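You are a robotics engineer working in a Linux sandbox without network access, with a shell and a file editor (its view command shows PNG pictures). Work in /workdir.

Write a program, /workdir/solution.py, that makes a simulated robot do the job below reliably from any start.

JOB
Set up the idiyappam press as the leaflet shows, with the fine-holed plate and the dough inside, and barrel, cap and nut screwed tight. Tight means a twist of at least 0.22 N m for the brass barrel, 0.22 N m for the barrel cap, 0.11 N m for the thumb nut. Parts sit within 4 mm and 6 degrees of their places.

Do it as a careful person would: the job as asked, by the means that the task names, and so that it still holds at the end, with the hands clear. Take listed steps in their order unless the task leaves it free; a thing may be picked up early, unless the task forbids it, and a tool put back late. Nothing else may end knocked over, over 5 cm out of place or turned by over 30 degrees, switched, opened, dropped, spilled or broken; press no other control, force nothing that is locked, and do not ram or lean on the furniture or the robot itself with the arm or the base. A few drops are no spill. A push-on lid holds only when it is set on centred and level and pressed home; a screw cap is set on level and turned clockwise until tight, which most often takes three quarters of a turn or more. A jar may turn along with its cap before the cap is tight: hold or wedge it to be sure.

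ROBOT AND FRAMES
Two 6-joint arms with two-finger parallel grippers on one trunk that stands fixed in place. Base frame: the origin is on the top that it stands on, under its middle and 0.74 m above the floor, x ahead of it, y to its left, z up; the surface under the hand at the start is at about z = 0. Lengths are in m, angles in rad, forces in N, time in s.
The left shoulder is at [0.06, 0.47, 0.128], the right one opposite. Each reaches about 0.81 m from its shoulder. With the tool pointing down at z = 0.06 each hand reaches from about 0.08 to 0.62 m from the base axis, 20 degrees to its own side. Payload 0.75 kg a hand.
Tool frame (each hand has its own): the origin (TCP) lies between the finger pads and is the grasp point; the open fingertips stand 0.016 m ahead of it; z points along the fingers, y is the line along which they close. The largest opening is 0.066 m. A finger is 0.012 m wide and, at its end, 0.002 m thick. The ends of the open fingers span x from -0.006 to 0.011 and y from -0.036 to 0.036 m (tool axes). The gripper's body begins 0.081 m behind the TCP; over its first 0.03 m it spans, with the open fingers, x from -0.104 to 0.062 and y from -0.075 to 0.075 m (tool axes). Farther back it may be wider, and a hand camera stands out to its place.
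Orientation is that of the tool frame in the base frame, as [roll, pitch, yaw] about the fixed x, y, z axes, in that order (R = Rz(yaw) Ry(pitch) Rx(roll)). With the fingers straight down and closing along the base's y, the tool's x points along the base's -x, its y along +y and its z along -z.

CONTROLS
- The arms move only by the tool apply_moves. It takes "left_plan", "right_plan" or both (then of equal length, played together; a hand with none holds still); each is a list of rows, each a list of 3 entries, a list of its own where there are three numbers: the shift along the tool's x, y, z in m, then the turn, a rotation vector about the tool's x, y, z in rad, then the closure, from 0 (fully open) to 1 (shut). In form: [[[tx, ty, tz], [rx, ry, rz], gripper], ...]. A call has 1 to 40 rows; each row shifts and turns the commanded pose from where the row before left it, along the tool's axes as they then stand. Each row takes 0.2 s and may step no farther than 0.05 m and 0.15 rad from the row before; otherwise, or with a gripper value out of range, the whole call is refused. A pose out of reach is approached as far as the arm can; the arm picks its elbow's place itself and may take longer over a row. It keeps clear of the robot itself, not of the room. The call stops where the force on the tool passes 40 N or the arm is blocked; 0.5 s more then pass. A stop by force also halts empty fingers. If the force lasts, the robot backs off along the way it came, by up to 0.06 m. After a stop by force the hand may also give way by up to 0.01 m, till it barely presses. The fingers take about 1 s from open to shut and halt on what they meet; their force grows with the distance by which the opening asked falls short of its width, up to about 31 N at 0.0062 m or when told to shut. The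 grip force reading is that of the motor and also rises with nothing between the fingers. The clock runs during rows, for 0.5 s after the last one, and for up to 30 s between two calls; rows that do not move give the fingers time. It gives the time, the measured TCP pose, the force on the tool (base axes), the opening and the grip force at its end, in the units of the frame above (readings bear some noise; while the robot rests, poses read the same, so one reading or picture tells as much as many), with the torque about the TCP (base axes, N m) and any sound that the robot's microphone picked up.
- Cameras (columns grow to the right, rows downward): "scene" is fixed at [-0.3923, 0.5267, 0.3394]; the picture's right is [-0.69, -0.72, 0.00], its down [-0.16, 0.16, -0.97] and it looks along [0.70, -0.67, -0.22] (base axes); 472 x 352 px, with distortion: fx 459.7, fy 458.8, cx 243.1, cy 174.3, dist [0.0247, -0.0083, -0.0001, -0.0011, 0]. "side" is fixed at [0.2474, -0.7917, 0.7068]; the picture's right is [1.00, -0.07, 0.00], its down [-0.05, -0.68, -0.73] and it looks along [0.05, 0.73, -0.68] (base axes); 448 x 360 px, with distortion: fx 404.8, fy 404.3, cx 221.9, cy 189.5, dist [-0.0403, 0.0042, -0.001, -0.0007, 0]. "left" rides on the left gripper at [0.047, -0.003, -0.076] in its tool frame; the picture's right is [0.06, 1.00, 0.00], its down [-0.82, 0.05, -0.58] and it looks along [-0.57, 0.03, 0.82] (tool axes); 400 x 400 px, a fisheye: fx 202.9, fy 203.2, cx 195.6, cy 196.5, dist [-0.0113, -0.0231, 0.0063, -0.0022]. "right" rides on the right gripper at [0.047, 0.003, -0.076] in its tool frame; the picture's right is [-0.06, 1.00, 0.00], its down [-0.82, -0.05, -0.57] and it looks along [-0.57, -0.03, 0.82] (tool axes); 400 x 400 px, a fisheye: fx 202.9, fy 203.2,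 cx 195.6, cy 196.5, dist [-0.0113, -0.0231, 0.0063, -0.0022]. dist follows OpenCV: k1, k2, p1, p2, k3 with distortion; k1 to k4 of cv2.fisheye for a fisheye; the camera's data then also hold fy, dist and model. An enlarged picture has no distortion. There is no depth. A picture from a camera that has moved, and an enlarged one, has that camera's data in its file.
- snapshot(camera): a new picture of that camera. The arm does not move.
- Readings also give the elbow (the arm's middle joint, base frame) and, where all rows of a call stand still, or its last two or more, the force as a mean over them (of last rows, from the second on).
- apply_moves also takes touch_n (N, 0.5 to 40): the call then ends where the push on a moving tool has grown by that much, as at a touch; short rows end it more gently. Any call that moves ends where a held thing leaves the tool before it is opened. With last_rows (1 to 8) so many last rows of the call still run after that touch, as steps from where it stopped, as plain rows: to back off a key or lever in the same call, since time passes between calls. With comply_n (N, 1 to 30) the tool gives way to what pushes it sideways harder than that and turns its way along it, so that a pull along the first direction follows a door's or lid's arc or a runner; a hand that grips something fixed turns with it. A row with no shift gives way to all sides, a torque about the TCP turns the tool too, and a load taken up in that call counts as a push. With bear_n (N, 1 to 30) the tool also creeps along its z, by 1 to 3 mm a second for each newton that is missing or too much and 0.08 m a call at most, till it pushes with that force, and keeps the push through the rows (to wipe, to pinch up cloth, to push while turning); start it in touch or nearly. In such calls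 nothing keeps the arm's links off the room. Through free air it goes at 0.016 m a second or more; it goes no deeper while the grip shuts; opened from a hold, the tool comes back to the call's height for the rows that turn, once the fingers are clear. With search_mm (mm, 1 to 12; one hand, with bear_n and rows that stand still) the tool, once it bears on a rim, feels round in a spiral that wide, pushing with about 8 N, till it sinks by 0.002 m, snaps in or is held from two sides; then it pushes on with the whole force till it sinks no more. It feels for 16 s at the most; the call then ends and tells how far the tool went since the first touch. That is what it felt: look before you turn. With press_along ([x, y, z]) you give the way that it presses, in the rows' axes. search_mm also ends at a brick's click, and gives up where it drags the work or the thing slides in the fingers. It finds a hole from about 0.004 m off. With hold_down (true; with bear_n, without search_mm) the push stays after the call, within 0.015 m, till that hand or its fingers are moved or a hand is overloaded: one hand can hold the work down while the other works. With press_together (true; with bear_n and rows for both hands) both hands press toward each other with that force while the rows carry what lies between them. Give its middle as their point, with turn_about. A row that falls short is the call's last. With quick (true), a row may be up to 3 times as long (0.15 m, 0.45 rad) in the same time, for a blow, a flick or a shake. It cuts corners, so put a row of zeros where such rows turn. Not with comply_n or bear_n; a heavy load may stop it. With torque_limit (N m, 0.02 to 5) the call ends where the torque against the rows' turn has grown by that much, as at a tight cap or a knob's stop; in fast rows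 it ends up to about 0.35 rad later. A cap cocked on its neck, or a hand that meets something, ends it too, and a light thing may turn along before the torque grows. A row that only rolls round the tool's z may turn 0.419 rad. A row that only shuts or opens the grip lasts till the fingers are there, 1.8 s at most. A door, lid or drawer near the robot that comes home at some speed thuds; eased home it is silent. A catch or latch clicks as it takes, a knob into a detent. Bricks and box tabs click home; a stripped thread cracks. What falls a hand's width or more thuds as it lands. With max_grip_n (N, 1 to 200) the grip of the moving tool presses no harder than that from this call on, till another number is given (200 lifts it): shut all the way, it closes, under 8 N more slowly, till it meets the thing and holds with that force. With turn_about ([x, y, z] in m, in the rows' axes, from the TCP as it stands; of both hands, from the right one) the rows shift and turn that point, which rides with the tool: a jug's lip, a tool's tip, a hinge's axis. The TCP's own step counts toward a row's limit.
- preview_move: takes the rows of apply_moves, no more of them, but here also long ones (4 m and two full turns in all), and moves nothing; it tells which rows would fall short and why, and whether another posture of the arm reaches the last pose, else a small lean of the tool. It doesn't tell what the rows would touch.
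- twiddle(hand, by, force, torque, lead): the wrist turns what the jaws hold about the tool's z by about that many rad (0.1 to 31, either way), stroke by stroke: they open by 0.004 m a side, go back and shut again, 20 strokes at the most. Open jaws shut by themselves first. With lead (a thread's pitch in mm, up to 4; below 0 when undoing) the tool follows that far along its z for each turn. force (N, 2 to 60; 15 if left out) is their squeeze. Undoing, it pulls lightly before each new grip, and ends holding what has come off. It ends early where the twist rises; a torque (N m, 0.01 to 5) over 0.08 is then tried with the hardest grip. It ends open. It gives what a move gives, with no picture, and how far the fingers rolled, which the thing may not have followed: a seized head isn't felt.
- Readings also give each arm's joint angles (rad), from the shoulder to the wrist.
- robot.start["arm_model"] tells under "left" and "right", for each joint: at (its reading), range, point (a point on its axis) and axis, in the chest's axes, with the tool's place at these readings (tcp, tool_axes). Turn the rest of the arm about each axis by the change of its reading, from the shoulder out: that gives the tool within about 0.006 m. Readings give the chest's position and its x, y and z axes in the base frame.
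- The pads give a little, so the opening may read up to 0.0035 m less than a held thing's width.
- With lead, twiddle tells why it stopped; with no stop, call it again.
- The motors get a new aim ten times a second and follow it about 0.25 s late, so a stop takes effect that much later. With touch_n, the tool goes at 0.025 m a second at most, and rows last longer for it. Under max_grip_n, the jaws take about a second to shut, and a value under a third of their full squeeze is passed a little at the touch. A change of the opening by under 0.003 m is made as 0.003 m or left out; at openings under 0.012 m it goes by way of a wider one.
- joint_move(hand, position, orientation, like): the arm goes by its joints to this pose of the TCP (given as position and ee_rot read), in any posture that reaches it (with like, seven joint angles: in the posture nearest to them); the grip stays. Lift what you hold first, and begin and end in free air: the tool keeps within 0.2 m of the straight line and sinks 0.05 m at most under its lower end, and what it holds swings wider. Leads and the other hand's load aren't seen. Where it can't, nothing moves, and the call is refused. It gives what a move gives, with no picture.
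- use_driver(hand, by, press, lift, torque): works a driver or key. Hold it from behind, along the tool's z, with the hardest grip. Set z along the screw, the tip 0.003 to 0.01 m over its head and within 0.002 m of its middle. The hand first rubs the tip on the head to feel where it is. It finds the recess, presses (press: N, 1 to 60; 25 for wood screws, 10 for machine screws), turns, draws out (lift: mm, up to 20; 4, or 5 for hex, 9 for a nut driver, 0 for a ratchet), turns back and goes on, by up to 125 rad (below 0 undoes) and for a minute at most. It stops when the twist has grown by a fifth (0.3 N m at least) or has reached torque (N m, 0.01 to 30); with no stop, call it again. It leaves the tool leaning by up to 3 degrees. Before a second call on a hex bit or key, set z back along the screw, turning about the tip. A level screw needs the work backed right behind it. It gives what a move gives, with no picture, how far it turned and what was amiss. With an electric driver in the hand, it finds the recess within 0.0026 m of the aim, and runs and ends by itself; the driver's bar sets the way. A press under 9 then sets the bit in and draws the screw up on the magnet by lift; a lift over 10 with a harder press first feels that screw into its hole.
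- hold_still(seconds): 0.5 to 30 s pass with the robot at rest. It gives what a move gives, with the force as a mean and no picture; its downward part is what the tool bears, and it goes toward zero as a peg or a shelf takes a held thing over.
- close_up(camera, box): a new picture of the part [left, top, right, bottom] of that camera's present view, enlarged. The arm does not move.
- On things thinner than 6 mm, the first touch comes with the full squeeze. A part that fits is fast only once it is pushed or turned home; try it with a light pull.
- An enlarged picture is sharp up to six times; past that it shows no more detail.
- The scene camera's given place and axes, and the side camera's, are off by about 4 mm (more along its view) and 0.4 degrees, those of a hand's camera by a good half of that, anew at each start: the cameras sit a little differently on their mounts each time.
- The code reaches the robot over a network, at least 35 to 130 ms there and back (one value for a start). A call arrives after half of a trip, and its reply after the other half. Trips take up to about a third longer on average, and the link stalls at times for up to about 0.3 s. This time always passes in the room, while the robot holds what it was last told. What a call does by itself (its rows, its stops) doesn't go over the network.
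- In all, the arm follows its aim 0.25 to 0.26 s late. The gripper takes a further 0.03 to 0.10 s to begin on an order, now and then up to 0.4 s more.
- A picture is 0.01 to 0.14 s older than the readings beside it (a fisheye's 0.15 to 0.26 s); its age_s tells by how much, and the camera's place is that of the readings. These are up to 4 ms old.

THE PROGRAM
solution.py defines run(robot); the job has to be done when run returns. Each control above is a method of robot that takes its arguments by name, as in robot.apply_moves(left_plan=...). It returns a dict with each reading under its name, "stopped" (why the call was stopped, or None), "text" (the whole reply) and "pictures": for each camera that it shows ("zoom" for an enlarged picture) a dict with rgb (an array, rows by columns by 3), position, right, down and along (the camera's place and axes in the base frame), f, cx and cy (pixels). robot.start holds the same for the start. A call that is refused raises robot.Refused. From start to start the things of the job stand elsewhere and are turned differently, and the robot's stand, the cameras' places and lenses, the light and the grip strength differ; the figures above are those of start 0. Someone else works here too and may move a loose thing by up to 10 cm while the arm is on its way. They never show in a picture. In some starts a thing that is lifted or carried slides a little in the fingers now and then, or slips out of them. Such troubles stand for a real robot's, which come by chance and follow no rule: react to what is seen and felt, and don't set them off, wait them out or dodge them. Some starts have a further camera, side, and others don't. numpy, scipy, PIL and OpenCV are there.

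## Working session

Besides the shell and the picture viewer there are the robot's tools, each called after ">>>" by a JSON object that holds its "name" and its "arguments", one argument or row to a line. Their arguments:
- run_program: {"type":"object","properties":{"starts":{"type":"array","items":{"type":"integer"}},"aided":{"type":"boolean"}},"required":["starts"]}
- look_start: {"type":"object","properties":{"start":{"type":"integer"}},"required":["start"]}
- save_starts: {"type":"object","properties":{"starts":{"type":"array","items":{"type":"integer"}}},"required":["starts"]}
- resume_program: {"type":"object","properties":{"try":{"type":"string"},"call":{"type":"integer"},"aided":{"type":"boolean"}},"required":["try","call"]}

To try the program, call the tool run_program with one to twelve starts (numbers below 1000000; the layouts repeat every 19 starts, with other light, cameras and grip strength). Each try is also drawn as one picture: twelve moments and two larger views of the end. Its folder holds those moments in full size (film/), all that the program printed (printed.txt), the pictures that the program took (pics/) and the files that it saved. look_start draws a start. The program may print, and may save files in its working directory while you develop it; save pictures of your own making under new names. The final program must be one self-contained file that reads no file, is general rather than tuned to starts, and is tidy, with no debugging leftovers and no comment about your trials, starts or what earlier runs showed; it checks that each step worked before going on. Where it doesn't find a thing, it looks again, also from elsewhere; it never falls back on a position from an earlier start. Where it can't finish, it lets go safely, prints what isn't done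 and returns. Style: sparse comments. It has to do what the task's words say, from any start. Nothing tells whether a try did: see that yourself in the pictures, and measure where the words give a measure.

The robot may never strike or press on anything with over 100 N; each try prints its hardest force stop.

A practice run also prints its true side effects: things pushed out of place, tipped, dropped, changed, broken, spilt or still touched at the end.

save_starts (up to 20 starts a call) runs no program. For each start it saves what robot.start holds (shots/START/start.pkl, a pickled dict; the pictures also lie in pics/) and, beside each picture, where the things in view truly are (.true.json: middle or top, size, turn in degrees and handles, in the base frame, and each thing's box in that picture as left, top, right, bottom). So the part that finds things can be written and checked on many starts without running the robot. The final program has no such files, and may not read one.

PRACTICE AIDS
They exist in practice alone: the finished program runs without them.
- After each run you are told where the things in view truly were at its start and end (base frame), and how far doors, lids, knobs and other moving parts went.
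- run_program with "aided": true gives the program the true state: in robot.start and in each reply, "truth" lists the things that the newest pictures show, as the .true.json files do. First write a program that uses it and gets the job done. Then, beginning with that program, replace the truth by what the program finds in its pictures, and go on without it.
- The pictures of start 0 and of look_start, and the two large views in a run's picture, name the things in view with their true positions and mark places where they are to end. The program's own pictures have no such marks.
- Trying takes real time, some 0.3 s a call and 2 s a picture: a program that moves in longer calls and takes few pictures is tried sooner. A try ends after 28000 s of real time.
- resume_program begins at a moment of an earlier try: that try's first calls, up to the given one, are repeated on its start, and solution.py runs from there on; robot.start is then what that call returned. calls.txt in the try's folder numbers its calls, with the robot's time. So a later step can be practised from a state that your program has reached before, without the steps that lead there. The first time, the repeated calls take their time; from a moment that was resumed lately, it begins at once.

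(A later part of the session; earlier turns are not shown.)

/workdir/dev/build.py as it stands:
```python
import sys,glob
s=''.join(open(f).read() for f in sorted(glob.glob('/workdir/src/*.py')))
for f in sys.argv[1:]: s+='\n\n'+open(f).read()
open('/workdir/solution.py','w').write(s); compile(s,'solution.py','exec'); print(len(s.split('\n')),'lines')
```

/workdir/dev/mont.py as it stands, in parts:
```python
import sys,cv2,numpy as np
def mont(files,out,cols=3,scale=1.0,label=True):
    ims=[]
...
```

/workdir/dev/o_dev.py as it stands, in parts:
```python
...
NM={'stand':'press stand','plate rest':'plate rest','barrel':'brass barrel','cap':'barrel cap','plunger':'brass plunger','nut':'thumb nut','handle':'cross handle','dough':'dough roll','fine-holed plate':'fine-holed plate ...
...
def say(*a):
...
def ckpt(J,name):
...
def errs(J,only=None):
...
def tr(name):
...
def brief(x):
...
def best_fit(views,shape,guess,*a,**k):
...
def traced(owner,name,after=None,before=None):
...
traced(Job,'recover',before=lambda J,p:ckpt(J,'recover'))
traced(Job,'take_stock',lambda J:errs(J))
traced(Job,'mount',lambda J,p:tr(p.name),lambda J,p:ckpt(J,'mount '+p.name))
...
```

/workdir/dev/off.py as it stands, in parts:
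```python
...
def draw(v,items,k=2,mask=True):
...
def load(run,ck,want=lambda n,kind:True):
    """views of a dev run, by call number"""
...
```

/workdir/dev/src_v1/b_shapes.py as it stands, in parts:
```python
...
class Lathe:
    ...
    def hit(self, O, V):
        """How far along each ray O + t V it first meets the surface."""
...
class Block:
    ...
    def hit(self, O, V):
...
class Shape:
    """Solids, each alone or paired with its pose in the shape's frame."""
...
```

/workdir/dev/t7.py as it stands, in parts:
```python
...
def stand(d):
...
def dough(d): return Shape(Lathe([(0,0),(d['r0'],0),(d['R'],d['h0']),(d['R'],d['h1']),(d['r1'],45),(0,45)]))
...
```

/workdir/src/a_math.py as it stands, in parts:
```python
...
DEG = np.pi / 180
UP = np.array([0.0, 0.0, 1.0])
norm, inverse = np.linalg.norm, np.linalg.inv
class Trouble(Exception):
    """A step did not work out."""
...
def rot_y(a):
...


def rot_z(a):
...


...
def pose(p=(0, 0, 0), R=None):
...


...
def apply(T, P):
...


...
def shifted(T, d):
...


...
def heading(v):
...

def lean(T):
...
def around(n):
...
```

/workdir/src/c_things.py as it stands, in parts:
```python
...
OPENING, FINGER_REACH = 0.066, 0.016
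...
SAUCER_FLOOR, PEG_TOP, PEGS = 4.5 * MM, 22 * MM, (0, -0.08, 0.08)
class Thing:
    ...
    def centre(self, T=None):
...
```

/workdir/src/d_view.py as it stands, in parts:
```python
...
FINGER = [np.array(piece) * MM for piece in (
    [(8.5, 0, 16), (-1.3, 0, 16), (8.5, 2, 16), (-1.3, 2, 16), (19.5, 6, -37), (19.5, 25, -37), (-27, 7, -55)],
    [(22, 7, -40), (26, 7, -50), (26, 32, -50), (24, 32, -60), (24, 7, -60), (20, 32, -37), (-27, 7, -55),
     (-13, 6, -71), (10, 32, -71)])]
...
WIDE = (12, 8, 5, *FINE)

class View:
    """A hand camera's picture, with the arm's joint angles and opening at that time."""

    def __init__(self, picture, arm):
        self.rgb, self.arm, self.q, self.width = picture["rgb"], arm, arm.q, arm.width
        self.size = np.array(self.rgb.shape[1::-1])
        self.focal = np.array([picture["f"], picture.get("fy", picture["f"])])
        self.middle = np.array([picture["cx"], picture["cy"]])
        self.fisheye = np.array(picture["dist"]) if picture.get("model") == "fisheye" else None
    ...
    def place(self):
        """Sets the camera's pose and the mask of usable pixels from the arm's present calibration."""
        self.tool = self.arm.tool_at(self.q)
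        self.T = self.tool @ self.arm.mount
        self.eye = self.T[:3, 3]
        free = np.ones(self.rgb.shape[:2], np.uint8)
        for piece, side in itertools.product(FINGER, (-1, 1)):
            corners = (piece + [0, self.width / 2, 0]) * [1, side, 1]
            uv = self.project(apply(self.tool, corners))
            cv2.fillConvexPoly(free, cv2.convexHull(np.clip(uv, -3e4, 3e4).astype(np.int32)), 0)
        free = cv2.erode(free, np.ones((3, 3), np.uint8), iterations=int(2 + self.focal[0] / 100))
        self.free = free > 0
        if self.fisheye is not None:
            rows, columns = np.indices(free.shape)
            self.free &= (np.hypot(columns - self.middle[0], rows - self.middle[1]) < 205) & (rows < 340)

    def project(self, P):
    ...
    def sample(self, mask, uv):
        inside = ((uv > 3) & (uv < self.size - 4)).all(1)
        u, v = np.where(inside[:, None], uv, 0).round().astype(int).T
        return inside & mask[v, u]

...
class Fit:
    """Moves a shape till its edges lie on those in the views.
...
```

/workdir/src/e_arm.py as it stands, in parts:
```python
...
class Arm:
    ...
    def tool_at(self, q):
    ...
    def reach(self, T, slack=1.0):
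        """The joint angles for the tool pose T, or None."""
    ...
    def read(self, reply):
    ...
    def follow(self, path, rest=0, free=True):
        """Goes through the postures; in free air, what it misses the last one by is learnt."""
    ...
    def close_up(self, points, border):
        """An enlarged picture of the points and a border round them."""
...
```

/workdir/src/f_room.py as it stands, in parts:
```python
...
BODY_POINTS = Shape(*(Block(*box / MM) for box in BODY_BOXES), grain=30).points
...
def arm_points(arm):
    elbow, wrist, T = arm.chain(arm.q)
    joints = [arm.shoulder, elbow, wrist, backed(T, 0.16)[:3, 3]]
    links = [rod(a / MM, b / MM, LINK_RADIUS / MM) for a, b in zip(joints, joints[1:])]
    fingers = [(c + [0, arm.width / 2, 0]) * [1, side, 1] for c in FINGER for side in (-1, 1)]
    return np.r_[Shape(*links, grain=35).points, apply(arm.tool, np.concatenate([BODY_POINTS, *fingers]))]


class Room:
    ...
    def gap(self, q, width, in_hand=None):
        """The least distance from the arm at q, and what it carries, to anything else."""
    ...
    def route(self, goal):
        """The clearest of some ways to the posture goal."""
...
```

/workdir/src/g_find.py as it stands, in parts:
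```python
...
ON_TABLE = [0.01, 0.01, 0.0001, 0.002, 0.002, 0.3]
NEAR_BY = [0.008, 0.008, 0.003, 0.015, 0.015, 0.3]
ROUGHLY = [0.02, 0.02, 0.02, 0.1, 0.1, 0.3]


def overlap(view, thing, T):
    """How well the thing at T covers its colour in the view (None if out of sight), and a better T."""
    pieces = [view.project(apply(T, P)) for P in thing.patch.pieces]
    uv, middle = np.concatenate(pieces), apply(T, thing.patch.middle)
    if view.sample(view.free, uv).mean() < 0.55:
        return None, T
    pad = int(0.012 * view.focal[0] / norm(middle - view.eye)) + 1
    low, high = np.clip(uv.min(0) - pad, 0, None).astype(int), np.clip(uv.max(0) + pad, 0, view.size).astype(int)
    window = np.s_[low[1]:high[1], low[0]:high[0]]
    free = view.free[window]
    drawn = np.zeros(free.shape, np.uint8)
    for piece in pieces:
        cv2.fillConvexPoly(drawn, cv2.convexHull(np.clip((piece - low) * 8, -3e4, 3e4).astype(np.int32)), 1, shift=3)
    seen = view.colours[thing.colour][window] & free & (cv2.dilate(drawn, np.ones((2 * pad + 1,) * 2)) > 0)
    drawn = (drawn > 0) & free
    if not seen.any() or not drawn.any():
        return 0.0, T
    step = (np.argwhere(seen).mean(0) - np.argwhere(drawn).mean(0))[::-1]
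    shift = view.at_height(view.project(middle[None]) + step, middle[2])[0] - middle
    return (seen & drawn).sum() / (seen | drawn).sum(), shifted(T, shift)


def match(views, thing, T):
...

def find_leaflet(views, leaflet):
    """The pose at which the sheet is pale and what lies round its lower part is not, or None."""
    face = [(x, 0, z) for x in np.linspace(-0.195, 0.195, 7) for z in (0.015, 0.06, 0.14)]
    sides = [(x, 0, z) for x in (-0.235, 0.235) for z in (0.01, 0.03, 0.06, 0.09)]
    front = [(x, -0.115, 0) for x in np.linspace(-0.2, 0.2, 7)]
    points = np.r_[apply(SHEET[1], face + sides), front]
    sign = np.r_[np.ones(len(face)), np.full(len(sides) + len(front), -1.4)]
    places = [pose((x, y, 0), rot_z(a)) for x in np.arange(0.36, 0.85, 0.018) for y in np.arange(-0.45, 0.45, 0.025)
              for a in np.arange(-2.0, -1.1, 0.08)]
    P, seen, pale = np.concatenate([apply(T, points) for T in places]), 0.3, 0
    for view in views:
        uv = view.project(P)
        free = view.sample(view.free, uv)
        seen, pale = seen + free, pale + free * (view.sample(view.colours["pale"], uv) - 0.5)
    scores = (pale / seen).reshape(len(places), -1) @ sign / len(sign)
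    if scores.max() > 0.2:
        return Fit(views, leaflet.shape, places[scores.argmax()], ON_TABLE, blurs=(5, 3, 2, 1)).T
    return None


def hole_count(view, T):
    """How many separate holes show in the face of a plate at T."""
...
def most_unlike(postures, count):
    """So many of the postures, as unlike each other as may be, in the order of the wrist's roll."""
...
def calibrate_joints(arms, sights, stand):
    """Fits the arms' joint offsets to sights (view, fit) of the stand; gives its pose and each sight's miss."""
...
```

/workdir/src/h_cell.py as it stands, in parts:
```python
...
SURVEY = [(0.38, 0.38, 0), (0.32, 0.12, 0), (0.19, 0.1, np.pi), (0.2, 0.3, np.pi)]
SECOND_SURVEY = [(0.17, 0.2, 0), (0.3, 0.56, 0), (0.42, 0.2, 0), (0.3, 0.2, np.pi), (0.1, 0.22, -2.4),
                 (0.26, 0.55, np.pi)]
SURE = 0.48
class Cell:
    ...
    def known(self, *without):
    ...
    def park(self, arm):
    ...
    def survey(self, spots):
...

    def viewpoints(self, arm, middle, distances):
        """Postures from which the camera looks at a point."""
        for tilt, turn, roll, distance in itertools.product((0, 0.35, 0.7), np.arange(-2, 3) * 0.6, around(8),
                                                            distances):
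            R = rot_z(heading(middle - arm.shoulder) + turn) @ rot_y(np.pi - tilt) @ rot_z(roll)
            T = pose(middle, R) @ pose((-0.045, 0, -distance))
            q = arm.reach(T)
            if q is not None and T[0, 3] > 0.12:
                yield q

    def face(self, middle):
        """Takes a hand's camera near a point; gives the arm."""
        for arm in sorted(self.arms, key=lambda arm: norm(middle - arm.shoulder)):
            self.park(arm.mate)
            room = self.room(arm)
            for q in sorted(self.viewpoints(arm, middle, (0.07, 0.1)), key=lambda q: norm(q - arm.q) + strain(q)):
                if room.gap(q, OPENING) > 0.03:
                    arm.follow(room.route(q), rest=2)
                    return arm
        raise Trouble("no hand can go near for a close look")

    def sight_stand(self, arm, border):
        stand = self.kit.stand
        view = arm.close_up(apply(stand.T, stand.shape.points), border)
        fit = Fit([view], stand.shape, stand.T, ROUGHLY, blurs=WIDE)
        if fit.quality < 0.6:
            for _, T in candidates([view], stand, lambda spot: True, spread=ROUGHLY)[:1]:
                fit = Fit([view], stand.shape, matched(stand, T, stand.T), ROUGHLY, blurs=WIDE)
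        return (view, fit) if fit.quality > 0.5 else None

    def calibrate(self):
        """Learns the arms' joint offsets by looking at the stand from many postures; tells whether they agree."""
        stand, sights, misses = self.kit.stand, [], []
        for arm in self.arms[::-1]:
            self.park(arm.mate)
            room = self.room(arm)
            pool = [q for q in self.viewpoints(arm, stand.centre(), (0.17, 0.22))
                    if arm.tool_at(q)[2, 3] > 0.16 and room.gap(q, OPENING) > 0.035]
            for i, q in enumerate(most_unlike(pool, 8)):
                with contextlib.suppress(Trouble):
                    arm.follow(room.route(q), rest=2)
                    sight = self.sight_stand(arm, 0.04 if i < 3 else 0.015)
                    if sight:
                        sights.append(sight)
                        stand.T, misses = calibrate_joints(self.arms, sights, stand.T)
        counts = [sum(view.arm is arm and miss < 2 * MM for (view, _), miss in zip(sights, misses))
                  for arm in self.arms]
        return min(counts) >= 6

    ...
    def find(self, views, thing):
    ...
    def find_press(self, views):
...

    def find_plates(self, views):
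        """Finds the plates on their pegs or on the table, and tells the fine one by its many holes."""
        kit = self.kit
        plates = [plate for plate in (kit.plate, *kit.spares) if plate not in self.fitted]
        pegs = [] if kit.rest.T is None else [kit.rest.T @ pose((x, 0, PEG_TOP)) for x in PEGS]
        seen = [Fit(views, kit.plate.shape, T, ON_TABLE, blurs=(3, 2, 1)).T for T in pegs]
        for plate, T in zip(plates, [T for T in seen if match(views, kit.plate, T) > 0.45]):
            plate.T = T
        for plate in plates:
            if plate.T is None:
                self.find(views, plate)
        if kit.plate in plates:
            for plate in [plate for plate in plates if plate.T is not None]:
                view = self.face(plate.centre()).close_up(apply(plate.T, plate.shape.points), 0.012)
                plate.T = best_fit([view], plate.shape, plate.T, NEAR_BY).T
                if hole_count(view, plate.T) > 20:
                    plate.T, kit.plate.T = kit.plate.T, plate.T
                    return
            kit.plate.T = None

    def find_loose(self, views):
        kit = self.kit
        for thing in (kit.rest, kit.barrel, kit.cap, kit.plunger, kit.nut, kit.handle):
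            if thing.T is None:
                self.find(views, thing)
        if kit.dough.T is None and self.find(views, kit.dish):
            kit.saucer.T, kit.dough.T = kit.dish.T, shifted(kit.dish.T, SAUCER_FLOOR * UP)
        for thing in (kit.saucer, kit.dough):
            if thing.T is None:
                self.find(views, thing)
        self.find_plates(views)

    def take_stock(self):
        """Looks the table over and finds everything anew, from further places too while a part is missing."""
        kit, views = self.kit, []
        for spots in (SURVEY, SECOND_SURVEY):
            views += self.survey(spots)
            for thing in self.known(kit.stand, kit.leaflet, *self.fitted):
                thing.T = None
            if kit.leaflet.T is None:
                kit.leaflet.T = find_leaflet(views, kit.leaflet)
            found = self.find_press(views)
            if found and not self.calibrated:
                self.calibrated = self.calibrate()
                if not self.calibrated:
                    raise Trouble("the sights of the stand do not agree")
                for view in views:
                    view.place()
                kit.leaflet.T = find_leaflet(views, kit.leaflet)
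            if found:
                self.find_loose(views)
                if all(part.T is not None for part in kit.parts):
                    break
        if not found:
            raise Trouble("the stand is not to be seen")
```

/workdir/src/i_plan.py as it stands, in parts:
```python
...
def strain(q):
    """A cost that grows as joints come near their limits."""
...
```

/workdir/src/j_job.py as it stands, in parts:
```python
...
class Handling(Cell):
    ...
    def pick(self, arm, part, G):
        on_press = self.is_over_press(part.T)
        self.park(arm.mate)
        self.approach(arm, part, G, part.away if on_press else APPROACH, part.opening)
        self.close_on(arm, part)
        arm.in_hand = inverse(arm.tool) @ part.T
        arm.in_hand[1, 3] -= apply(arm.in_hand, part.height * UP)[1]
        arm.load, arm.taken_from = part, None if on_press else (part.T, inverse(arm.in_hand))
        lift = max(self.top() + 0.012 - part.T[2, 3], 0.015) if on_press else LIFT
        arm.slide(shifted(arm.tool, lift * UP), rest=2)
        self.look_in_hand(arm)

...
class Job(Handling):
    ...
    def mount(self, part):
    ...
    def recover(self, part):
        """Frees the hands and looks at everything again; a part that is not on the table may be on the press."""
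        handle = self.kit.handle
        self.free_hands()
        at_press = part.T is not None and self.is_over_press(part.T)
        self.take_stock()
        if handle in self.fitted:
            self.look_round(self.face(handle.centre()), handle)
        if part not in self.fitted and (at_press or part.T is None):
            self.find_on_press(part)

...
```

```bash
cd /workdir && python3 - <<'EOF'
def sub(f,a,b):
    s=open(f).read(); assert s.count(a)==1,(f,a,s.count(a)); open(f,'w').write(s.replace(a,b))
G='src/g_find.py'
sub(G,'''def overlap(view, thing, T):''','''def paint(picture, pieces, value):
    """Fills the convex hull of each set of pixels."""
    for uv in pieces:
        cv2.fillConvexPoly(picture, cv2.convexHull(np.clip(uv * 8, -3e5, 3e5).astype(np.int32)), value, shift=3)
    return picture


def overlap(view, thing, T):''')
sub(G,'''    drawn = np.zeros(free.shape, np.uint8)
    for piece in pieces:
        cv2.fillConvexPoly(drawn, cv2.convexHull(np.clip((piece - low) * 8, -3e4, 3e4).astype(np.int32)), 1, shift=3)
''','''    drawn = paint(np.zeros(free.shape, np.uint8), [piece - low for piece in pieces], 1)
''')
sub(G,'''def find_leaflet(views, leaflet):''','''class Strays:
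    """Weighs points by the views: up where they show a colour that no known thing explains, down where they don't."""

    def __init__(self, views, colour, known):
        self.views, self.pictures = views, []
        for view in views:
            grain = view.focal[0] / 150
            shown = cv2.morphologyEx(view.colours[colour].astype(np.uint8), cv2.MORPH_CLOSE, np.ones((int(2 * grain),) * 2))
            pieces = [view.project(apply(thing.T, P)) for thing in known for P in thing.patch.pieces]
            picture = paint((2.0 * shown - 1) * view.free, pieces, 0)
            self.pictures.append(cv2.GaussianBlur(picture, (0, 0), grain))

    def weigh(self, P):
        return sum(view.sample(picture, view.project(P)) for view, picture in zip(self.views, self.pictures))

    def likeliest_spot(self):
        grid = np.moveaxis(np.mgrid[-0.15:0.6:0.005, -0.66:0.66:0.005, 0.008:0.04:0.012], 0, -1)
        weights = cv2.GaussianBlur(self.weigh(grid.reshape(-1, 3)).reshape(grid.shape[:3]), (0, 0), 1.4)
        return grid.reshape(-1, 3)[weights.argmax()] if weights.max() > 0.5 else None

    def poses(self, thing, spot, count=300):
        """Unlike poses near the spot in which the thing lies within its colour, by a random search; best first."""
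        random = np.random.default_rng(0)
        patch, whole = (random.choice(shape.points, 70) - thing.patch.middle for shape in (thing.patch, thing.shape))
        R, p, best = Rotation.random(count, random).as_matrix(), np.tile(spot, (count, 1)), np.full(count, -np.inf)
        for step in np.geomspace(1, 0.04, 150):
            turned = Rotation.from_rotvec(random.normal(0, 0.4 * step, (count, 3))).as_matrix() @ R
            moved = p + random.normal(0, 0.012 * step, (count, 3))
            moved[:, 2] = np.maximum(moved[:, 2], -(turned[:, 2] @ whole.T).min(1))
            score = self.weigh((patch @ turned.transpose(0, 2, 1) + moved[:, None]).reshape(-1, 3)).reshape(count, -1).mean(1)
            better = score > best
            R[better], p[better], best[better] = turned[better], moved[better], score[better]
        steepest, found = max(np.pi / 2, *map(lean, thing.rests)) + 0.2, []
        for i in np.argsort(-best)[:count // 2]:
            T = pose(p[i], R[i]) @ pose(-thing.patch.middle)
            if best[i] > 0 and lean(T) < steepest and not any(
                    norm(T[:3, 3] - S[:3, 3]) < 0.008 and T[:3, 2] @ S[:3, 2] > 0.93 for S in found):
                found.append(T)
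        return found


def find_leaflet(views, leaflet):''')
D='src/d_view.py'
sub(D,"        return inside & mask[v, u]","        return inside * mask[v, u]")
sub(D,'''        free = np.ones(self.rgb.shape[:2], np.uint8)
        for piece, side in itertools.product(FINGER, (-1, 1)):
            corners = (piece + [0, self.width / 2, 0]) * [1, side, 1]
            uv = self.project(apply(self.tool, corners))
            cv2.fillConvexPoly(free, cv2.convexHull(np.clip(uv, -3e4, 3e4).astype(np.int32)), 0)
''','''        fingers = [self.project(apply(self.tool, corners)) for corners in finger_pieces(self.width)]
        free = paint(np.ones(self.rgb.shape[:2], np.uint8), fingers, 0)
''')
s=open(G).read(); a=s.index('def paint('); b=s.index('def overlap('); P=s[a:b]; open(G,'w').write(s[:a]+s[b:])
sub(D,'class View:','''def finger_pieces(width):
    return [(piece + [0, width / 2, 0]) * [1, side, 1] for piece in FINGER for side in (-1, 1)]


'''+P+'class View:')
F='src/f_room.py'
sub(F,'''    fingers = [(c + [0, arm.width / 2, 0]) * [1, side, 1] for c in FINGER for side in (-1, 1)]
    return np.r_[Shape(*links, grain=35).points, apply(arm.tool, np.concatenate([BODY_POINTS, *fingers]))]''',
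'''    hand = np.concatenate([BODY_POINTS, *finger_pieces(arm.width)])
    return np.r_[Shape(*links, grain=35).points, apply(arm.tool, hand)]''')
H='src/h_cell.py'
s=open(H).read()
a=s.index('    def viewpoints('); b=s.index('    def sight_stand(')
s=s[:a]+'''    def viewpoints(self, arm, middle, distances):
        """Postures, clear of everything, from which the camera looks at a point. The other arm is parked first."""
        self.park(arm.mate)
        room, postures = self.room(arm), []
        for tilt, turn, roll, distance in itertools.product((0, 0.35, 0.7), np.arange(-2, 3) * 0.6, around(8),
                                                            distances):
            R = rot_z(heading(middle - arm.shoulder) + turn) @ rot_y(np.pi - tilt) @ rot_z(roll)
            T = pose(middle, R) @ pose((-0.045, 0, -distance))
            q = arm.reach(T)
            if q is not None and T[0, 3] > 0.12 and room.gap(q, OPENING) > 0.033:
                postures.append(q)
        return postures

    def nearest_first(self, spot):
        return sorted(self.arms, key=lambda arm: norm(spot - arm.shoulder))

    def visit(self, arm, postures):
        """Goes to each of the postures that it can get to, and yields there."""
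        for q in postures:
            with contextlib.suppress(Trouble):
                arm.follow(self.room(arm).route(q), rest=2)
                yield

    def face(self, middle):
        """Takes a hand's camera near a point; gives the arm."""
        for arm in self.nearest_first(middle):
            postures = sorted(self.viewpoints(arm, middle, (0.07, 0.1)), key=lambda q: norm(q - arm.q) + strain(q))
            for _ in self.visit(arm, postures[:3]):
                return arm
        raise Trouble("no hand can go near for a close look")

    def view_from_sides(self, thing, spot):
        hiders, views = self.hiders(thing), []
        for arm in self.nearest_first(spot):
            eyes = [(q, (arm.tool_at(q) @ arm.mount)[:3, 3]) for q in self.viewpoints(arm, spot, (0.1, 0.14, 0.2))]
            postures = [q for q, eye in eyes if all(shape.hit(T, eye, spot - eye[None]) > 1 for shape, T in hiders)]
            for _ in self.visit(arm, most_unlike(postures, 4)):
                views.append(arm.close_up(spot[None], thing.shape.radius + 0.035))
            if len(views) > 2:
                break
        return views

'''+s[b:]
a=s.index('            self.park(arm.mate)\n            room = self.room(arm)\n            pool'); b=s.index('        counts = [')
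s=s[:a]+'''            pool = [q for q in self.viewpoints(arm, stand.centre(), (0.17, 0.22)) if arm.tool_at(q)[2, 3] > 0.16]
            for i, _ in enumerate(self.visit(arm, most_unlike(pool, 8))):
                sight = self.sight_stand(arm, 0.04 if i < 3 else 0.015)
                if sight:
                    sights.append(sight)
                    stand.T, misses = calibrate_joints(self.arms, sights, stand.T)
'''+s[b:]
a=s.index('    def find_plates(')
s=s[:a]+'''    def find_loose(self, views):
        kit = self.kit
        for thing in (kit.rest, kit.barrel, kit.cap, kit.plunger, kit.nut, kit.handle):
            if thing.T is None:
                self.find(views, thing)
        if kit.dough.T is None and self.find(views, kit.dish):
            kit.saucer.T, kit.dough.T = kit.dish.T, shifted(kit.dish.T, SAUCER_FLOOR * UP)
        pegs = [] if kit.rest.T is None else [kit.rest.T @ pose((x, 0, PEG_TOP)) for x in PEGS]
        seen = [Fit(views, kit.plate.shape, T, ON_TABLE, blurs=(3, 2, 1)).T for T in pegs]
        plates = [plate for plate in (*kit.spares, kit.plate) if plate not in self.fitted]
        for plate, T in zip(plates, [T for T in seen if match(views, kit.plate, T) > 0.45]):
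            plate.T = T
        for thing in (kit.saucer, kit.dough, *plates):
            if thing.T is None:
                self.find(views, thing)

    def search(self, views, thing):
        """Looks from several sides at a stray patch of the thing's colour, and finds it there however it lies."""
        others, before = self.known(thing), thing.T
        spot = Strays(views, thing.colour, others).likeliest_spot()
        if spot is not None:
            thing.T = pose(spot * [1, 1, 0])
            views = self.view_from_sides(thing, spot)
            poses = Strays(views, thing.colour, others).poses(thing, spot)[:12] if views else []
            fits = [Fit(views, thing.shape, T, ROUGHLY, self.hiders(thing), WIDE[1:]) for T in poses]
            best = max(fits, key=lambda fit: fit.quality, default=None)
            thing.T = best.T if best and best.quality > SURE else before

    def tell_plates(self):
        """Tells the fine plate from the others by its many holes."""
        kit = self.kit
        for plate in sorted(self.known(*(set(kit.things) - {kit.plate, *kit.spares})), key=lambda plate: 0):
            view = self.face(plate.centre()).close_up(apply(plate.T, plate.shape.points), 0.012)
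            plate.T = best_fit([view], plate.shape, plate.T, NEAR_BY, self.hiders(plate)).T
            if hole_count(view, plate.T) > 20:
                plate.T, kit.plate.T = kit.plate.T, plate.T
                return
        kit.plate.T = None

    def take_stock(self, doubted):
        """Looks the table over and finds everything anew, from further places too while something is missing."""
        kit, views = self.kit, []
        loose = [thing for thing in (*kit.parts, *kit.spares) if thing not in self.fitted]
        for spots in (SURVEY, SECOND_SURVEY):
            views += self.survey(spots)
            for thing in self.known(kit.stand, kit.leaflet, *self.fitted):
                thing.T = None
            if kit.leaflet.T is None:
                kit.leaflet.T = find_leaflet(views, kit.leaflet)
            found = self.find_press(views)
            if found and not self.calibrated:
                self.calibrated = self.calibrate()
                if not self.calibrated:
                    raise Trouble("the sights of the stand do not agree")
                for view in views:
                    view.place()
                kit.leaflet.T = find_leaflet(views, kit.leaflet)
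            if found:
                self.find_loose(views)
                if all(thing.T is not None for thing in loose):
                    break
        if not found:
            raise Trouble("the stand is not to be seen")
        for thing in loose:
            if thing.T is None or thing is doubted:
                self.search(views, thing)
        if kit.plate in loose:
            self.tell_plates()
'''
s=s.replace("for plate in sorted(self.known(*(set(kit.things) - {kit.plate, *kit.spares})), key=lambda plate: 0):","for plate in [plate for plate in (kit.plate, *kit.spares) if plate.T is not None]:")
open(H,'w').write(s)
J='src/j_job.py'
sub(J,"        self.take_stock()\n","        self.take_stock(part if self.calibrated else None)\n")
sub(J,"arm.load, arm.taken_from = part, None if on_press else (part.T, inverse(arm.in_hand))",
"""rested = not on_press and any(abs(lean(rest) - lean(part.T)) < 0.1 for rest in part.rests)
        arm.load, arm.taken_from = part, (part.T, inverse(arm.in_hand)) if rested else None""")
sub('dev/o_dev.py',"traced(Job,'take_stock',lambda J:errs(J))","""traced(Job,'take_stock',lambda J,p:errs(J))
traced(Job,'search',lambda J,v,t:errs(J,[t])+' '+brief(t.T)+' '+tr(t.name))
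traced(Job,'is_on_stem')
_vfs=Job.view_from_sides
def vfs(J,thing,spot):
    n=RB.n; V=_vfs(J,thing,spot); say('spot',spot,'views',len(V)); ckpt(J,f'viewed from {n}'); return V
Job.view_from_sides=vfs""")
EOF
sed -n 1,22p dev/o_t.py >/dev/null; cp dev/o_t.py dev/o_probe15.py
cat > dev/t65.py <<'EOF'
exec(open('/workdir/dev/off.py').read())
for run,ck,lo,hi,name in (('048_start44','ck_126',70,123,'plate'),('048_start45','ck_591',544,587,'nut'),('048_start45','ck_511',486,507,'nut'),('048_start49','ck_467',438,467,'nut'),('048_start40','ck_432',404,432,'nut'),('048_start55','ck_98',70,98,'plate'),('048_start50','ck_247',222,247,'barrel'),('048_start55','ck_527',507,527,'handle'),('048_start50','ck_247',222,247,'dough'),('048_start50','ck_247',222,247,'plunger')):
    V,K,A,log=load(run,f'{run}/{ck}.pkl',lambda n,k:lo<n<=hi and k=='snapshot'); thing=getattr(K,name)
    T={}
    for n,k,r in log:
        if r['call']<=hi: T.update({t['name']:t for t in r.get('truth') or []})
    t=time.time(); S=Strays(list(V.values()),thing.colour,[x for x in K.things if x.T is not None and x is not thing]); spot=S.likeliest_spot()
    print(run,name,len(V),spot,None if spot is None else S.weigh(spot[None]),T[NM[thing.name]]['centre'],T[NM[thing.name]]['tilt'],f'{time.time()-t:.1f}s',end=' ')
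    if spot is not None:
        t=time.time(); near=sorted(V.values(),key=lambda v:-abs(v.sample(v.free,v.project(spot[None]))[0])/norm(v.eye-spot))[:4]
        P=Strays(near,thing.colour,[x for x in K.things if x.T is not None and x is not thing]).poses(thing,spot)
        print(len(P),[(thing.centre(T).round(3).tolist(),round(lean(T)/DEG)) for T in P[:3]],f'{time.time()-t:.1f}s')
    # absent: what else would be taken for it
    S=Strays(list(V.values()),thing.colour,[x for x in K.things if x.T is not None]); print('    leftover',S.likeliest_spot())
EOF
python3 dev/t65.py
```

```text
048_start44 plate 18 [0.26 0.03 0.01] [8.84] [0.255, 0.032, 0.015] 31 0.3s Traceback (most recent call last):
  File "/workdir/dev/t65.py", line 10, in <module>
    t=time.time(); near=sorted(V.values(),key=lambda v:-abs(v.sample(v.free,v.project(spot[None]))[0])/norm(v.eye-spot))[:4]
                        ~~~~~~^^^^^^^^^^^^^^^^^^^^^^^^^^^^^^^^^^^^^^^^^^^^^^^^^^^^^^^^^^^^^^^^^^^^^^^^^^^^^^^^^^^^^^^^^^
  File "/workdir/dev/t65.py", line 10, in <lambda>
    t=time.time(); near=sorted(V.values(),key=lambda v:-abs(v.sample(v.free,v.project(spot[None]))[0])/norm(v.eye-spot))[:4]
                                                       ^^^^^^^^^^^^^^^^^^^^^^^^^^^^^^^^^^^^^^^^^^^^^^^
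TypeError: The numpy boolean negative, the `-` operator, is not supported, use the `~` operator or the logical_not function instead.
```

```bash
cd /workdir && sed -i 's/-abs(v.sample(v.free,v.project(spot\[None\]))\[0\])/-float(v.sample(v.free,v.project(spot[None]))[0])/' dev/t65.py && python3 dev/t65.py
```

```text
048_start44 plate 18 [0.26 0.03 0.01] [8.84] [0.255, 0.032, 0.015] 31 0.8s 6 [([0.258, 0.033, 0.023], 88), ([0.259, 0.029, 0.023], 95), ([0.258, 0.029, 0.023], 85)] 1.3s
    leftover [0.3  0.03 0.02]
048_start45 nut 18 [0.18 0.   0.02] [6.] [0.178, 0.002, 0.025] 90 0.5s 23 [([0.18, 0.003, 0.017], 109), ([0.179, 0.002, 0.016], 92), ([0.182, 0.002, 0.017], 102)] 1.3s
    leftover [0.18 0.   0.02]
048_start45 nut 8 [0.27 0.29 0.01] [4.43] [0.268, 0.289, 0.01] 180 0.1s 25 [([0.275, 0.286, 0.014], 104), ([0.272, 0.289, 0.014], 85), ([0.275, 0.286, 0.014], 106)] 1.3s
    leftover None
048_start49 nut 8 [ 0.26 -0.17  0.01] [5.69] [0.254, -0.167, 0.01] 180 0.2s 23 [([0.253, -0.166, 0.013], 90), ([0.256, -0.167, 0.014], 96), ([0.254, -0.168, 0.015], 97)] 1.3s
    leftover None
048_start40 nut 8 [ 0.41 -0.26  0.01] [2.] [0.406, -0.26, 0.01] 0 0.3s 28 [([0.407, -0.252, 0.01], 131), ([0.408, -0.256, 0.01], 136), ([0.408, -0.253, 0.013], 112)] 1.5s
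    leftover None
048_start55 plate 8 None None [0.426, 0.303, 0.026] 0 0.4s     leftover None
048_start50 barrel 8 [0.24 0.01 0.03] [6.] [0.248, 0.023, 0.029] 97 0.5s 22 [([0.25, 0.024, 0.027], 96), ([0.249, 0.024, 0.031], 102), ([0.248, 0.028, 0.028], 92)] 1.5s
    leftover None
048_start55 handle 8 [ 0.34 -0.26  0.01] [5.] [0.367, -0.23, 0.008] 0 0.2s 74 [([0.365, -0.224, 0.02], 92), ([0.36, -0.232, 0.015], 68), ([0.367, -0.226, 0.015], 48)] 1.4s
    leftover [-0.15  0.1   0.01]
048_start50 dough 8 None None [0.081, 0.272, 0.027] 0 0.1s     leftover None
048_start50 plunger 8 [ 0.2  -0.25  0.01] [4.] [0.191, -0.254, 0.053] 0 0.3s 6 [([0.239, -0.223, 0.011], 98), ([0.159, -0.268, 0.036], 68), ([0.248, -0.246, 0.012], 97)] 1.4s
    leftover None
```

```bash
cd /workdir && python3 - <<'EOF'
G='src/g_find.py'
s=open(G).read(); a=s.index('class Strays:'); b=s.index('def find_leaflet(')
s=s[:a]+'''class Strays:
    """Pictures that are 1 where a colour shows that no known thing explains, and -1 where it is absent."""

    def __init__(self, views, colour, known):
        self.views, self.pictures = views, []
        for view in views:
            grain = view.focal[0] / 150
            kernel = np.ones((int(2 * grain),) * 2)
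            shown = cv2.morphologyEx(view.colours[colour].astype(np.uint8), cv2.MORPH_CLOSE, kernel)
            pieces = [view.project(apply(thing.T, P)) for thing in known for P in thing.patch.pieces]
            self.pictures.append(cv2.GaussianBlur(paint((2.0 * shown - 1) * view.free, pieces, 0), (0, 0), grain))

    def likeliest_spot(self):
        grid = np.moveaxis(np.mgrid[-0.1:0.6:0.005, -0.66:0.66:0.005, 0.008:0.04:0.012], 0, -1)
        P = grid.reshape(-1, 3)
        votes = sum(view.sample(picture, view.project(P)) for view, picture in zip(self.views, self.pictures))
        votes = cv2.GaussianBlur(votes.reshape(grid.shape[:3]), (0, 0), 1.4)
        return P[votes.argmax()] if votes.max() > 0.5 else None

    def covered(self, clouds):
        """For each cloud of points, about how much of the colour it covers, less what it covers besides."""
        total = 0
        for view, picture in zip(self.views, self.pictures):
            uv = view.project(clouds.reshape(-1, 3))
            share = view.sample(picture, uv).reshape(len(clouds), -1).mean(1)
            uv = uv.reshape(len(clouds), -1, 2) / view.focal
            uv -= uv.mean(1, keepdims=True)
            total += (share - 0.4) * np.sqrt(np.abs(np.linalg.det(uv.transpose(0, 2, 1) @ uv)))
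        return total

    def poses(self, thing, spot, count=300):
        """Unlike poses near the spot in which the thing covers its colour, by a random search; best first."""
        random = np.random.default_rng(0)
        patch, whole = (random.choice(shape.points, 90) - thing.patch.middle for shape in (thing.patch, thing.shape))
        R, p, best = Rotation.random(count, random).as_matrix(), np.tile(spot, (count, 1)), np.full(count, -np.inf)
        for step in np.geomspace(1, 0.04, 200):
            new_R = Rotation.from_rotvec(random.normal(0, 0.5 * step, (count, 3))).as_matrix() @ R
            new_p = p + random.normal(0, 0.012 * step, (count, 3))
            new_p[:, 2] = np.maximum(new_p[:, 2], -(new_R[:, 2] @ whole.T).min(1))
            score = self.covered(patch @ new_R.transpose(0, 2, 1) + new_p[:, None])
            better = score > best
            R[better], p[better], best[better] = new_R[better], new_p[better], score[better]
        steepest, found = max(np.pi / 2, *map(lean, thing.rests)) + 0.2, []
        for i in np.argsort(-best)[:count // 2]:
            T = pose(p[i], R[i]) @ pose(-thing.patch.middle)
            if lean(T) < steepest and not any(norm(gap(T, S)[:3]) < 0.008 and T[:3, 2] @ S[:3, 2] > 0.93 for S in found):
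                found.append(T)
        return found


'''+s[b:]
open(G,'w').write(s)
EOF
sed -i 's/,None if spot is None else S.weigh(spot\[None\])//' dev/t65.py; python3 dev/t65.py | grep -v leftover;  sed -i 's/(share - 0.4)/share/' src/g_find.py;  python3 dev/t65.py | grep -v leftover
```

```text
048_start44 plate 18 [0.26 0.03 0.01] [0.255, 0.032, 0.015] 31 0.3s 6 [([0.262, 0.032, 0.019], 48), ([0.264, 0.033, 0.013], 27), ([0.263, 0.034, 0.017], 41)] 2.6s
048_start45 nut 18 [0.18 0.   0.02] [0.178, 0.002, 0.025] 90 0.2s 17 [([0.181, 0.002, 0.017], 110), ([0.18, 0.003, 0.018], 125), ([0.181, 0.002, 0.017], 94)] 2.3s
048_start45 nut 8 [0.27 0.29 0.01] [0.268, 0.289, 0.01] 180 0.1s 19 [([0.274, 0.286, 0.014], 91), ([0.272, 0.291, 0.013], 92), ([0.273, 0.29, 0.013], 86)] 2.2s
048_start49 nut 8 [ 0.26 -0.17  0.01] [0.254, -0.167, 0.01] 180 0.1s 16 [([0.257, -0.168, 0.012], 83), ([0.257, -0.165, 0.014], 90), ([0.253, -0.167, 0.013], 88)] 2.1s
048_start40 nut 8 [ 0.41 -0.26  0.01] [0.406, -0.26, 0.01] 0 0.1s 23 [([0.408, -0.253, 0.011], 89), ([0.41, -0.254, 0.014], 87), ([0.407, -0.254, 0.012], 108)] 2.0s
048_start50 barrel 8 [0.24 0.01 0.03] [0.248, 0.023, 0.029] 97 0.1s 21 [([0.249, 0.024, 0.03], 92), ([0.247, 0.025, 0.031], 102), ([0.248, 0.029, 0.031], 92)] 2.0s
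048_start55 handle 8 [ 0.34 -0.26  0.01] [0.367, -0.23, 0.008] 0 0.1s 66 [([0.364, -0.226, 0.015], 66), ([0.363, -0.224, 0.021], 86), ([0.357, -0.236, 0.013], 97)] 2.1s
048_start50 plunger 8 [ 0.2  -0.25  0.01] [0.191, -0.254, 0.053] 0 0.1s 3 [([0.245, -0.234, 0.012], 99), ([0.158, -0.261, 0.038], 65), ([0.158, -0.272, 0.026], 81)] 1.9s
048_start44 plate 18 [0.26 0.03 0.01] [0.255, 0.032, 0.015] 31 0.2s 3 [([0.265, 0.034, 0.01], 4), ([0.264, 0.033, 0.015], 26), ([0.266, 0.034, 0.011], 21)] 1.8s
048_start45 nut 18 [0.18 0.   0.02] [0.178, 0.002, 0.025] 90 0.2s 19 [([0.181, 0.002, 0.019], 115), ([0.181, 0.002, 0.019], 93), ([0.181, 0.003, 0.018], 101)] 1.9s
048_start45 nut 8 [0.27 0.29 0.01] [0.268, 0.289, 0.01] 180 0.1s 27 [([0.274, 0.29, 0.013], 108), ([0.274, 0.289, 0.016], 75), ([0.275, 0.287, 0.014], 84)] 1.9s
048_start49 nut 8 [ 0.26 -0.17  0.01] [0.254, -0.167, 0.01] 180 0.1s 14 [([0.257, -0.166, 0.015], 83), ([0.254, -0.167, 0.014], 93), ([0.254, -0.167, 0.013], 89)] 3.1s
048_start40 nut 8 [ 0.41 -0.26  0.01] [0.406, -0.26, 0.01] 0 0.1s 23 [([0.41, -0.254, 0.011], 90), ([0.408, -0.255, 0.011], 91), ([0.411, -0.256, 0.012], 89)] 3.3s
048_start50 barrel 8 [0.24 0.01 0.03] [0.248, 0.023, 0.029] 97 0.1s 13 [([0.248, 0.024, 0.03], 98), ([0.248, 0.028, 0.03], 93), ([0.248, 0.025, 0.035], 109)] 3.5s
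048_start55 handle 8 [ 0.34 -0.26  0.01] [0.367, -0.23, 0.008] 0 0.1s 56 [([0.367, -0.226, 0.017], 8), ([0.366, -0.225, 0.017], 82), ([0.366, -0.223, 0.016], 53)] 3.6s
048_start50 plunger 8 [ 0.2  -0.25  0.01] [0.191, -0.254, 0.053] 0 0.1s 9 [([0.186, -0.268, 0.056], 19), ([0.167, -0.259, 0.05], 44), ([0.231, -0.245, 0.047], 50)] 3.3s
```

```bash
cd /workdir && python3 - <<'EOF'
def sub(f,a,b):
    s=open(f).read(); assert s.count(a)==1,(f,a,s.count(a)); open(f,'w').write(s.replace(a,b))
G='src/g_find.py'
s=open(G).read(); a=s.index('    def poses(self'); b=s.index('def find_leaflet(')
s=s[:a]+'''    def poses(self, thing, spot, count=300):
        """Unlike poses near the spot in which the thing covers its colour, by a random search; best first."""
        random = np.random.default_rng(0)
        X = random.choice(thing.shape.points, 90) - thing.shape.middle
        R, p, best = Rotation.random(count, random).as_matrix(), np.tile(spot, (count, 1)), np.full(count, -np.inf)
        agility = random.choice([0, 0.5], (count, 1))  # half of them keep their turn, so that no way of lying is lost
        for step in np.geomspace(1, 0.04, 150):
            new_R = Rotation.from_rotvec(step * agility * random.normal(size=p.shape)).as_matrix() @ R
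            new_p = p + step * 0.012 * random.normal(size=p.shape)
            new_p[:, 2] = np.maximum(new_p[:, 2], -(new_R[:, 2] @ X.T).min(1))
            score = self.covered(X @ new_R.transpose(0, 2, 1) + new_p[:, None])
            better = score > best
            R[better], p[better], best[better] = new_R[better], new_p[better], score[better]
        steepest, found = max(np.pi / 2, *map(lean, thing.rests)) + 0.2, []
        for i in np.argsort(-best):
            T = pose(p[i], R[i]) @ pose(-thing.shape.middle)
            if best[i] > 0.5 * best.max() and lean(T) < steepest and all(T[:3, 2] @ S[:3, 2] < 0.93 for S in found):
                found.append(T)
        return found


'''+s[b:]
open(G,'w').write(s)
sub(G,"ROUGHLY = [0.02, 0.02, 0.02, 0.1, 0.1, 0.3]\n","ROUGHLY = [0.02, 0.02, 0.02, 0.1, 0.1, 0.3]\nANYHOW = [0.02, 0.02, 0.02, 0.3, 0.3, 0.3]\n")
H='src/h_cell.py'
sub(H,".poses(thing, spot)[:12] if views",".poses(thing, spot) if views")
sub(H,"Fit(views, thing.shape, T, ROUGHLY, self.hiders(thing), WIDE[1:]) for T in poses","Fit(views, thing.shape, T, ANYHOW, self.hiders(thing), WIDE[1:]) for T in poses")
EOF
cat > dev/o_t.py <<'EOF'
RESUME='/workdir/runs/048_start44/ck_70.pkl'
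def go(J):
    J.recover(J.to_do[0]); J.mount(J.to_do[0]); print('mounted',[p.name for p in J.fitted])
EOF
python3 dev/build.py dev/o_dev.py dev/o_t.py; head -3 runs/048_start44/calls.txt; ls runs | tail -5
```

```text
2042 lines
1 0.8 s apply_moves
2 1.6 s apply_moves
3 2.5 s joint_move
048_start55
049_start15
050_start15
051_start15
052_start15
```

>>> {"name": "resume_program", "arguments": {
  "try": "048_start44",
  "call": 70,
  "aided": true
}}

```text
start 44: the program ran to its end; ended at 341 s after 66 calls; force stops 0; side effects: none; picture: runs/053_start44/film.png
truly, at the start (base frame, m): press stand middle [0.223, -0.086, 0.036], turned 87.0 degrees; fine-holed plate middle [0.299, 0.144, 0.026], turned -90.0 degrees; dough roll middle [0.075, 0.196, 0.027], turned -117.0 degrees; brass plunger middle [0.138, -0.225, 0.053], turned -68.0 degrees; cross handle middle [0.363, -0.087, 0.008], turned 94.0 degrees; brass barrel middle [0.149, 0.047, 0.029], turned -1.0 degrees; barrel cap middle [0.195, -0.331, 0.012], turned -96.0 degrees; thumb nut middle [0.384, -0.345, 0.01], turned -144.0 degrees; slotted plate middle [0.298, 0.064, 0.026], turned -60.0 degrees; plate rest middle [0.299, 0.144, 0.011], turned -90.0 degrees; star plate middle [0.299, 0.224, 0.026], turned -90.0 degrees; leaflet middle [0.541, -0.122, 0.133], turned -85.0 degrees; steel saucer middle [0.075, 0.196, 0.006], turned -117.0 degrees
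truly, at the end (base frame, m): press stand middle [0.223, -0.086, 0.036], turned 87.0 degrees; fine-holed plate middle [0.255, 0.032, 0.015], turned -73.0 degrees; dough roll middle [0.075, 0.196, 0.027], turned -117.0 degrees; brass plunger middle [0.138, -0.225, 0.053], turned -68.0 degrees; cross handle middle [0.363, -0.087, 0.008], turned 94.0 degrees; brass barrel middle [0.149, 0.047, 0.029], turned -1.0 degrees; barrel cap middle [0.195, -0.331, 0.012], turned -96.0 degrees; thumb nut middle [0.384, -0.345, 0.01], turned -144.0 degrees; slotted plate middle [0.289, 0.045, 0.024], turned -68.0 degrees; plate rest middle [0.299, 0.145, 0.011], turned -90.0 degrees; star plate middle [0.299, 0.225, 0.026], turned -90.0 degrees; steel saucer middle [0.075, 0.196, 0.006], turned -117.0 degrees; leaflet middle [0.541, -0.122, 0.133], turned -85.0 degrees; steel canister middle [0.59, 0.47, 0.068], turned -76.0 degrees
Traceback (most recent call last):
  File "solution.py", line 2029, in run
    go(JOB)
    ~~^^^^^
  File "solution.py", line 2041, in go
    J.recover(J.to_do[0]); J.mount(J.to_do[0]); print('mounted',[p.name for p in J.fitted])
                           ~~~~~~~^^^^^^^^^^^^
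  File "solution.py", line 1988, in f
    try: r=g(*a,**k)
           ~^^^^^^^^
  File "solution.py", line 1851, in mount
    self.put_on(self.fetch(part), part)
                ~~~~~~~~~~^^^^^^
  File "solution.py", line 1615, in fetch
    self.pick(arm, part, G)
    ~~~~~~~~~^^^^^^^^^^^^^^
  File "solution.py", line 1988, in f
    try: r=g(*a,**k)
           ~^^^^^^^^
  File "solution.py", line 1481, in pick
    self.approach(arm, part, G, part.away if on_press else APPROACH, part.opening)
    ~~~~~~~~~~~~~^^^^^^^^^^^^^^^^^^^^^^^^^^^^^^^^^^^^^^^^^^^^^^^^^^^^^^^^^^^^^^^^^
  File "solution.py", line 1464, in approach
    raise Trouble(f"the {part.name} is not where it was")
<run_path>.Trouble: the fine-holed plate is not where it was
```

```bash
cd /workdir && python3 dev/lg.py 053_start44 100 200 | cut -c1-260; ls runs/053_start44/pics | tail -22 | tr '\n' ' '; python3 dev/mont.py /tmp/m.png 5 0.6 $(ls runs/053_start44/pics/*zoom.png | tail -10)
```

```text
# 053_start44
119 272 find_press (.,.,.,.)
119 272 -> find_press True
119 272 search (.,.,.,.) fine-ho
128 317 spot [0.3 0.03 0.02] views 4
128 317 == viewed from 119: ck_128
128 317 -> search fine-ho NONE None true [0.255, 0.032, 0.015] yaw -73.0 tilt 31
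130 324 fit spare p q0.82 d [-0. 0.5 -0. -0. 0.1 -0. ] at [302.5 225.1 22. ] L0.1
130 324 hole_count . [303 225 22]L0
130 324 -> hole_count 0
132 327 fit spare p q0.27 d [2.4 1. 0.9 0. -0. -0. ] at [263.6 31.8 0.9] L0.0
132 327 hole_count . [264 32 1]L0
132 327 -> hole_count 41
132 327 -> take_stock stand [5 0 1] fine-ho [9 0 -10] barrel [3 -1 0] dough [4 0 0] plunger [5 1 0] cap [5 1 0] handle [6 0 0] nut [7 1 -1] leaflet [7 0 -1] plate r [4 0 -5] saucer [4 0 -1] 
132 327 == mount fine-holed plate: ck_132
132 327 mount fine-ho
132 327 place_stand
132 327 hop fine-ho right tilt 0 None
132 327 pick right fine-ho [2 2 20]L180
136 341 fit fine-ho q0.51 d [-3.4 -0.3 6.1 -0.1 -0.1 -0.2] at [260.2 31.5 7. ] L0.2 err [5.2 -0.5 -4. ]
136 341 x the fine-holed plate is not where it was
136 341 x the fine-holed plate is not where it was
139_right.json 139_right.png 141_right.json 141_right.png 143_right.json 143_right.png 147_right.json 147_right.png 151_zoom.json 151_zoom.png 153_zoom.json 153_zoom.png 156_zoom.json 156_zoom.png 158_zoom.json 158_zoom.png 160_zoom.json 160_zoom.png 162_zoom.json 162_zoom.png 167_zoom.json 167_zoom.png 
```

View /tmp/m.png

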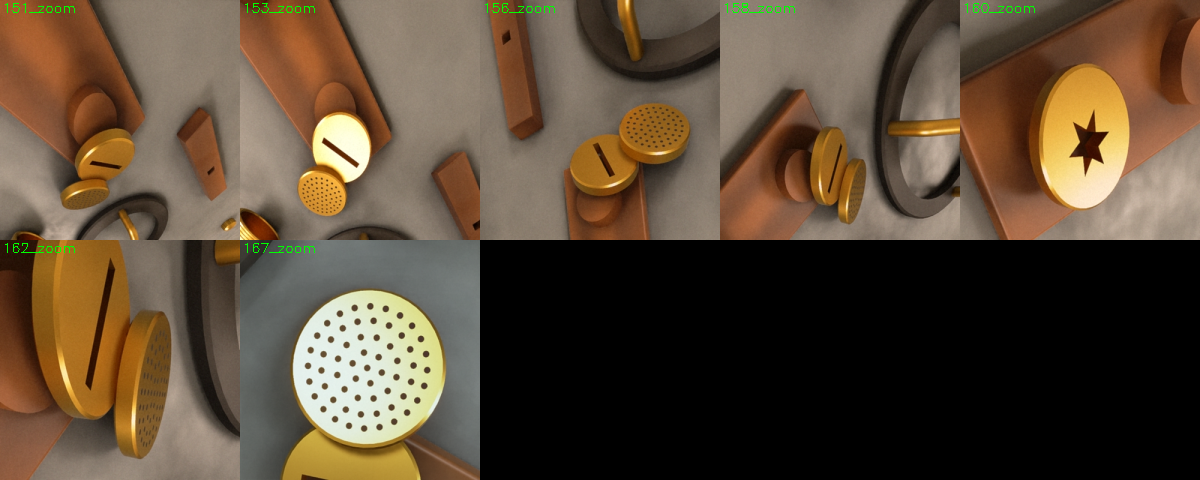

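```bash
cd /workdir && cat > dev/t66.py <<'EOF'
exec(open('/workdir/dev/off.py').read())
run,ck,lo,hi,name=sys.argv[1],sys.argv[2],int(sys.argv[3]),int(sys.argv[4]),sys.argv[5]
V,K,A,log=load(run,f'{run}/{ck}.pkl',lambda n,k:lo<n<=hi and k=='close_up'); thing=getattr(K,name); views=list(V.values())
spot=thing.T[:3,3]+[0,0,0.015]
if name=='plate': K.spares[1].T=None
for rep in range(2 if name=='plate' else 1):
    known=[x for x in K.things if x.T is not None and x is not thing]
    t=time.time(); S=Strays(views,thing.colour,known); P=S.poses(thing,spot); t1=time.time()-t
    fits=[Fit(views,thing.shape,T,ANYHOW,[(x.shape,x.T) for x in known],WIDE[1:]) for T in P]
    print(len(P),f'{t1:.1f} {time.time()-t:.1f}s')
    for i in np.argsort([-f.quality for f in fits])[:6]:
        f=fits[i]; print(i,f'q{f.quality:.2f}',thing.centre(f.T)*1e3,round(lean(f.T)/DEG),'from',thing.centre(P[i])*1e3,round(lean(P[i])/DEG))
    best=max(fits,key=lambda f:f.quality)
    if rep==0:
        ims=[draw(v,[(thing.shape,best.T)],1,False) for v in views]+[cv2.cvtColor(((p+1)*127).astype(np.uint8),cv2.COLOR_GRAY2BGR) for p in S.pictures]
        cv2.imwrite('/tmp/m.png',np.vstack([np.hstack([cv2.resize(i,(300,300)) for i in ims[k:k+len(views)]]) for k in (0,len(views))]))
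    K.spares[1].T=best.T
EOF
python3 dev/t66.py 053_start44 ck_128 119 128 plate
```

```text
12 2.3 4.0s
0 q0.77 [259.16  31.92  14.53] 31 from [264.2   32.84  12.39] 21
11 q0.26 [262.24  37.38  24.91] 66 from [263.79  36.51  22.59] 72
2 q0.23 [273.04  39.4   20.79] 29 from [272.38  42.33  15.45] 28
8 q0.23 [264.43  32.23  12.95] 49 from [264.7   33.97  20.18] 53
4 q0.23 [270.36  42.13  26.67] 66 from [272.12  41.01  22.78] 72
1 q0.21 [266.99  41.33  17.21] 9 from [267.8   40.55  11.99] 12
13 2.2 4.1s
7 q0.77 [292.96  45.33  23.46] 26 from [296.36  51.68  26.  ] 20
0 q0.35 [296.13  44.35  12.77] 17 from [295.33  52.42  16.93] 27
2 q0.34 [299.95  45.33  13.18] 35 from [300.57  55.87  20.57] 46
4 q0.28 [304.    56.07  25.24] 42 from [305.55  61.59  29.34] 48
9 q0.28 [293.87  49.11  20.87] 55 from [295.    50.79  20.57] 68
1 q0.27 [304.21  57.25  26.4 ] 32 from [303.56  56.91  22.28] 36
```

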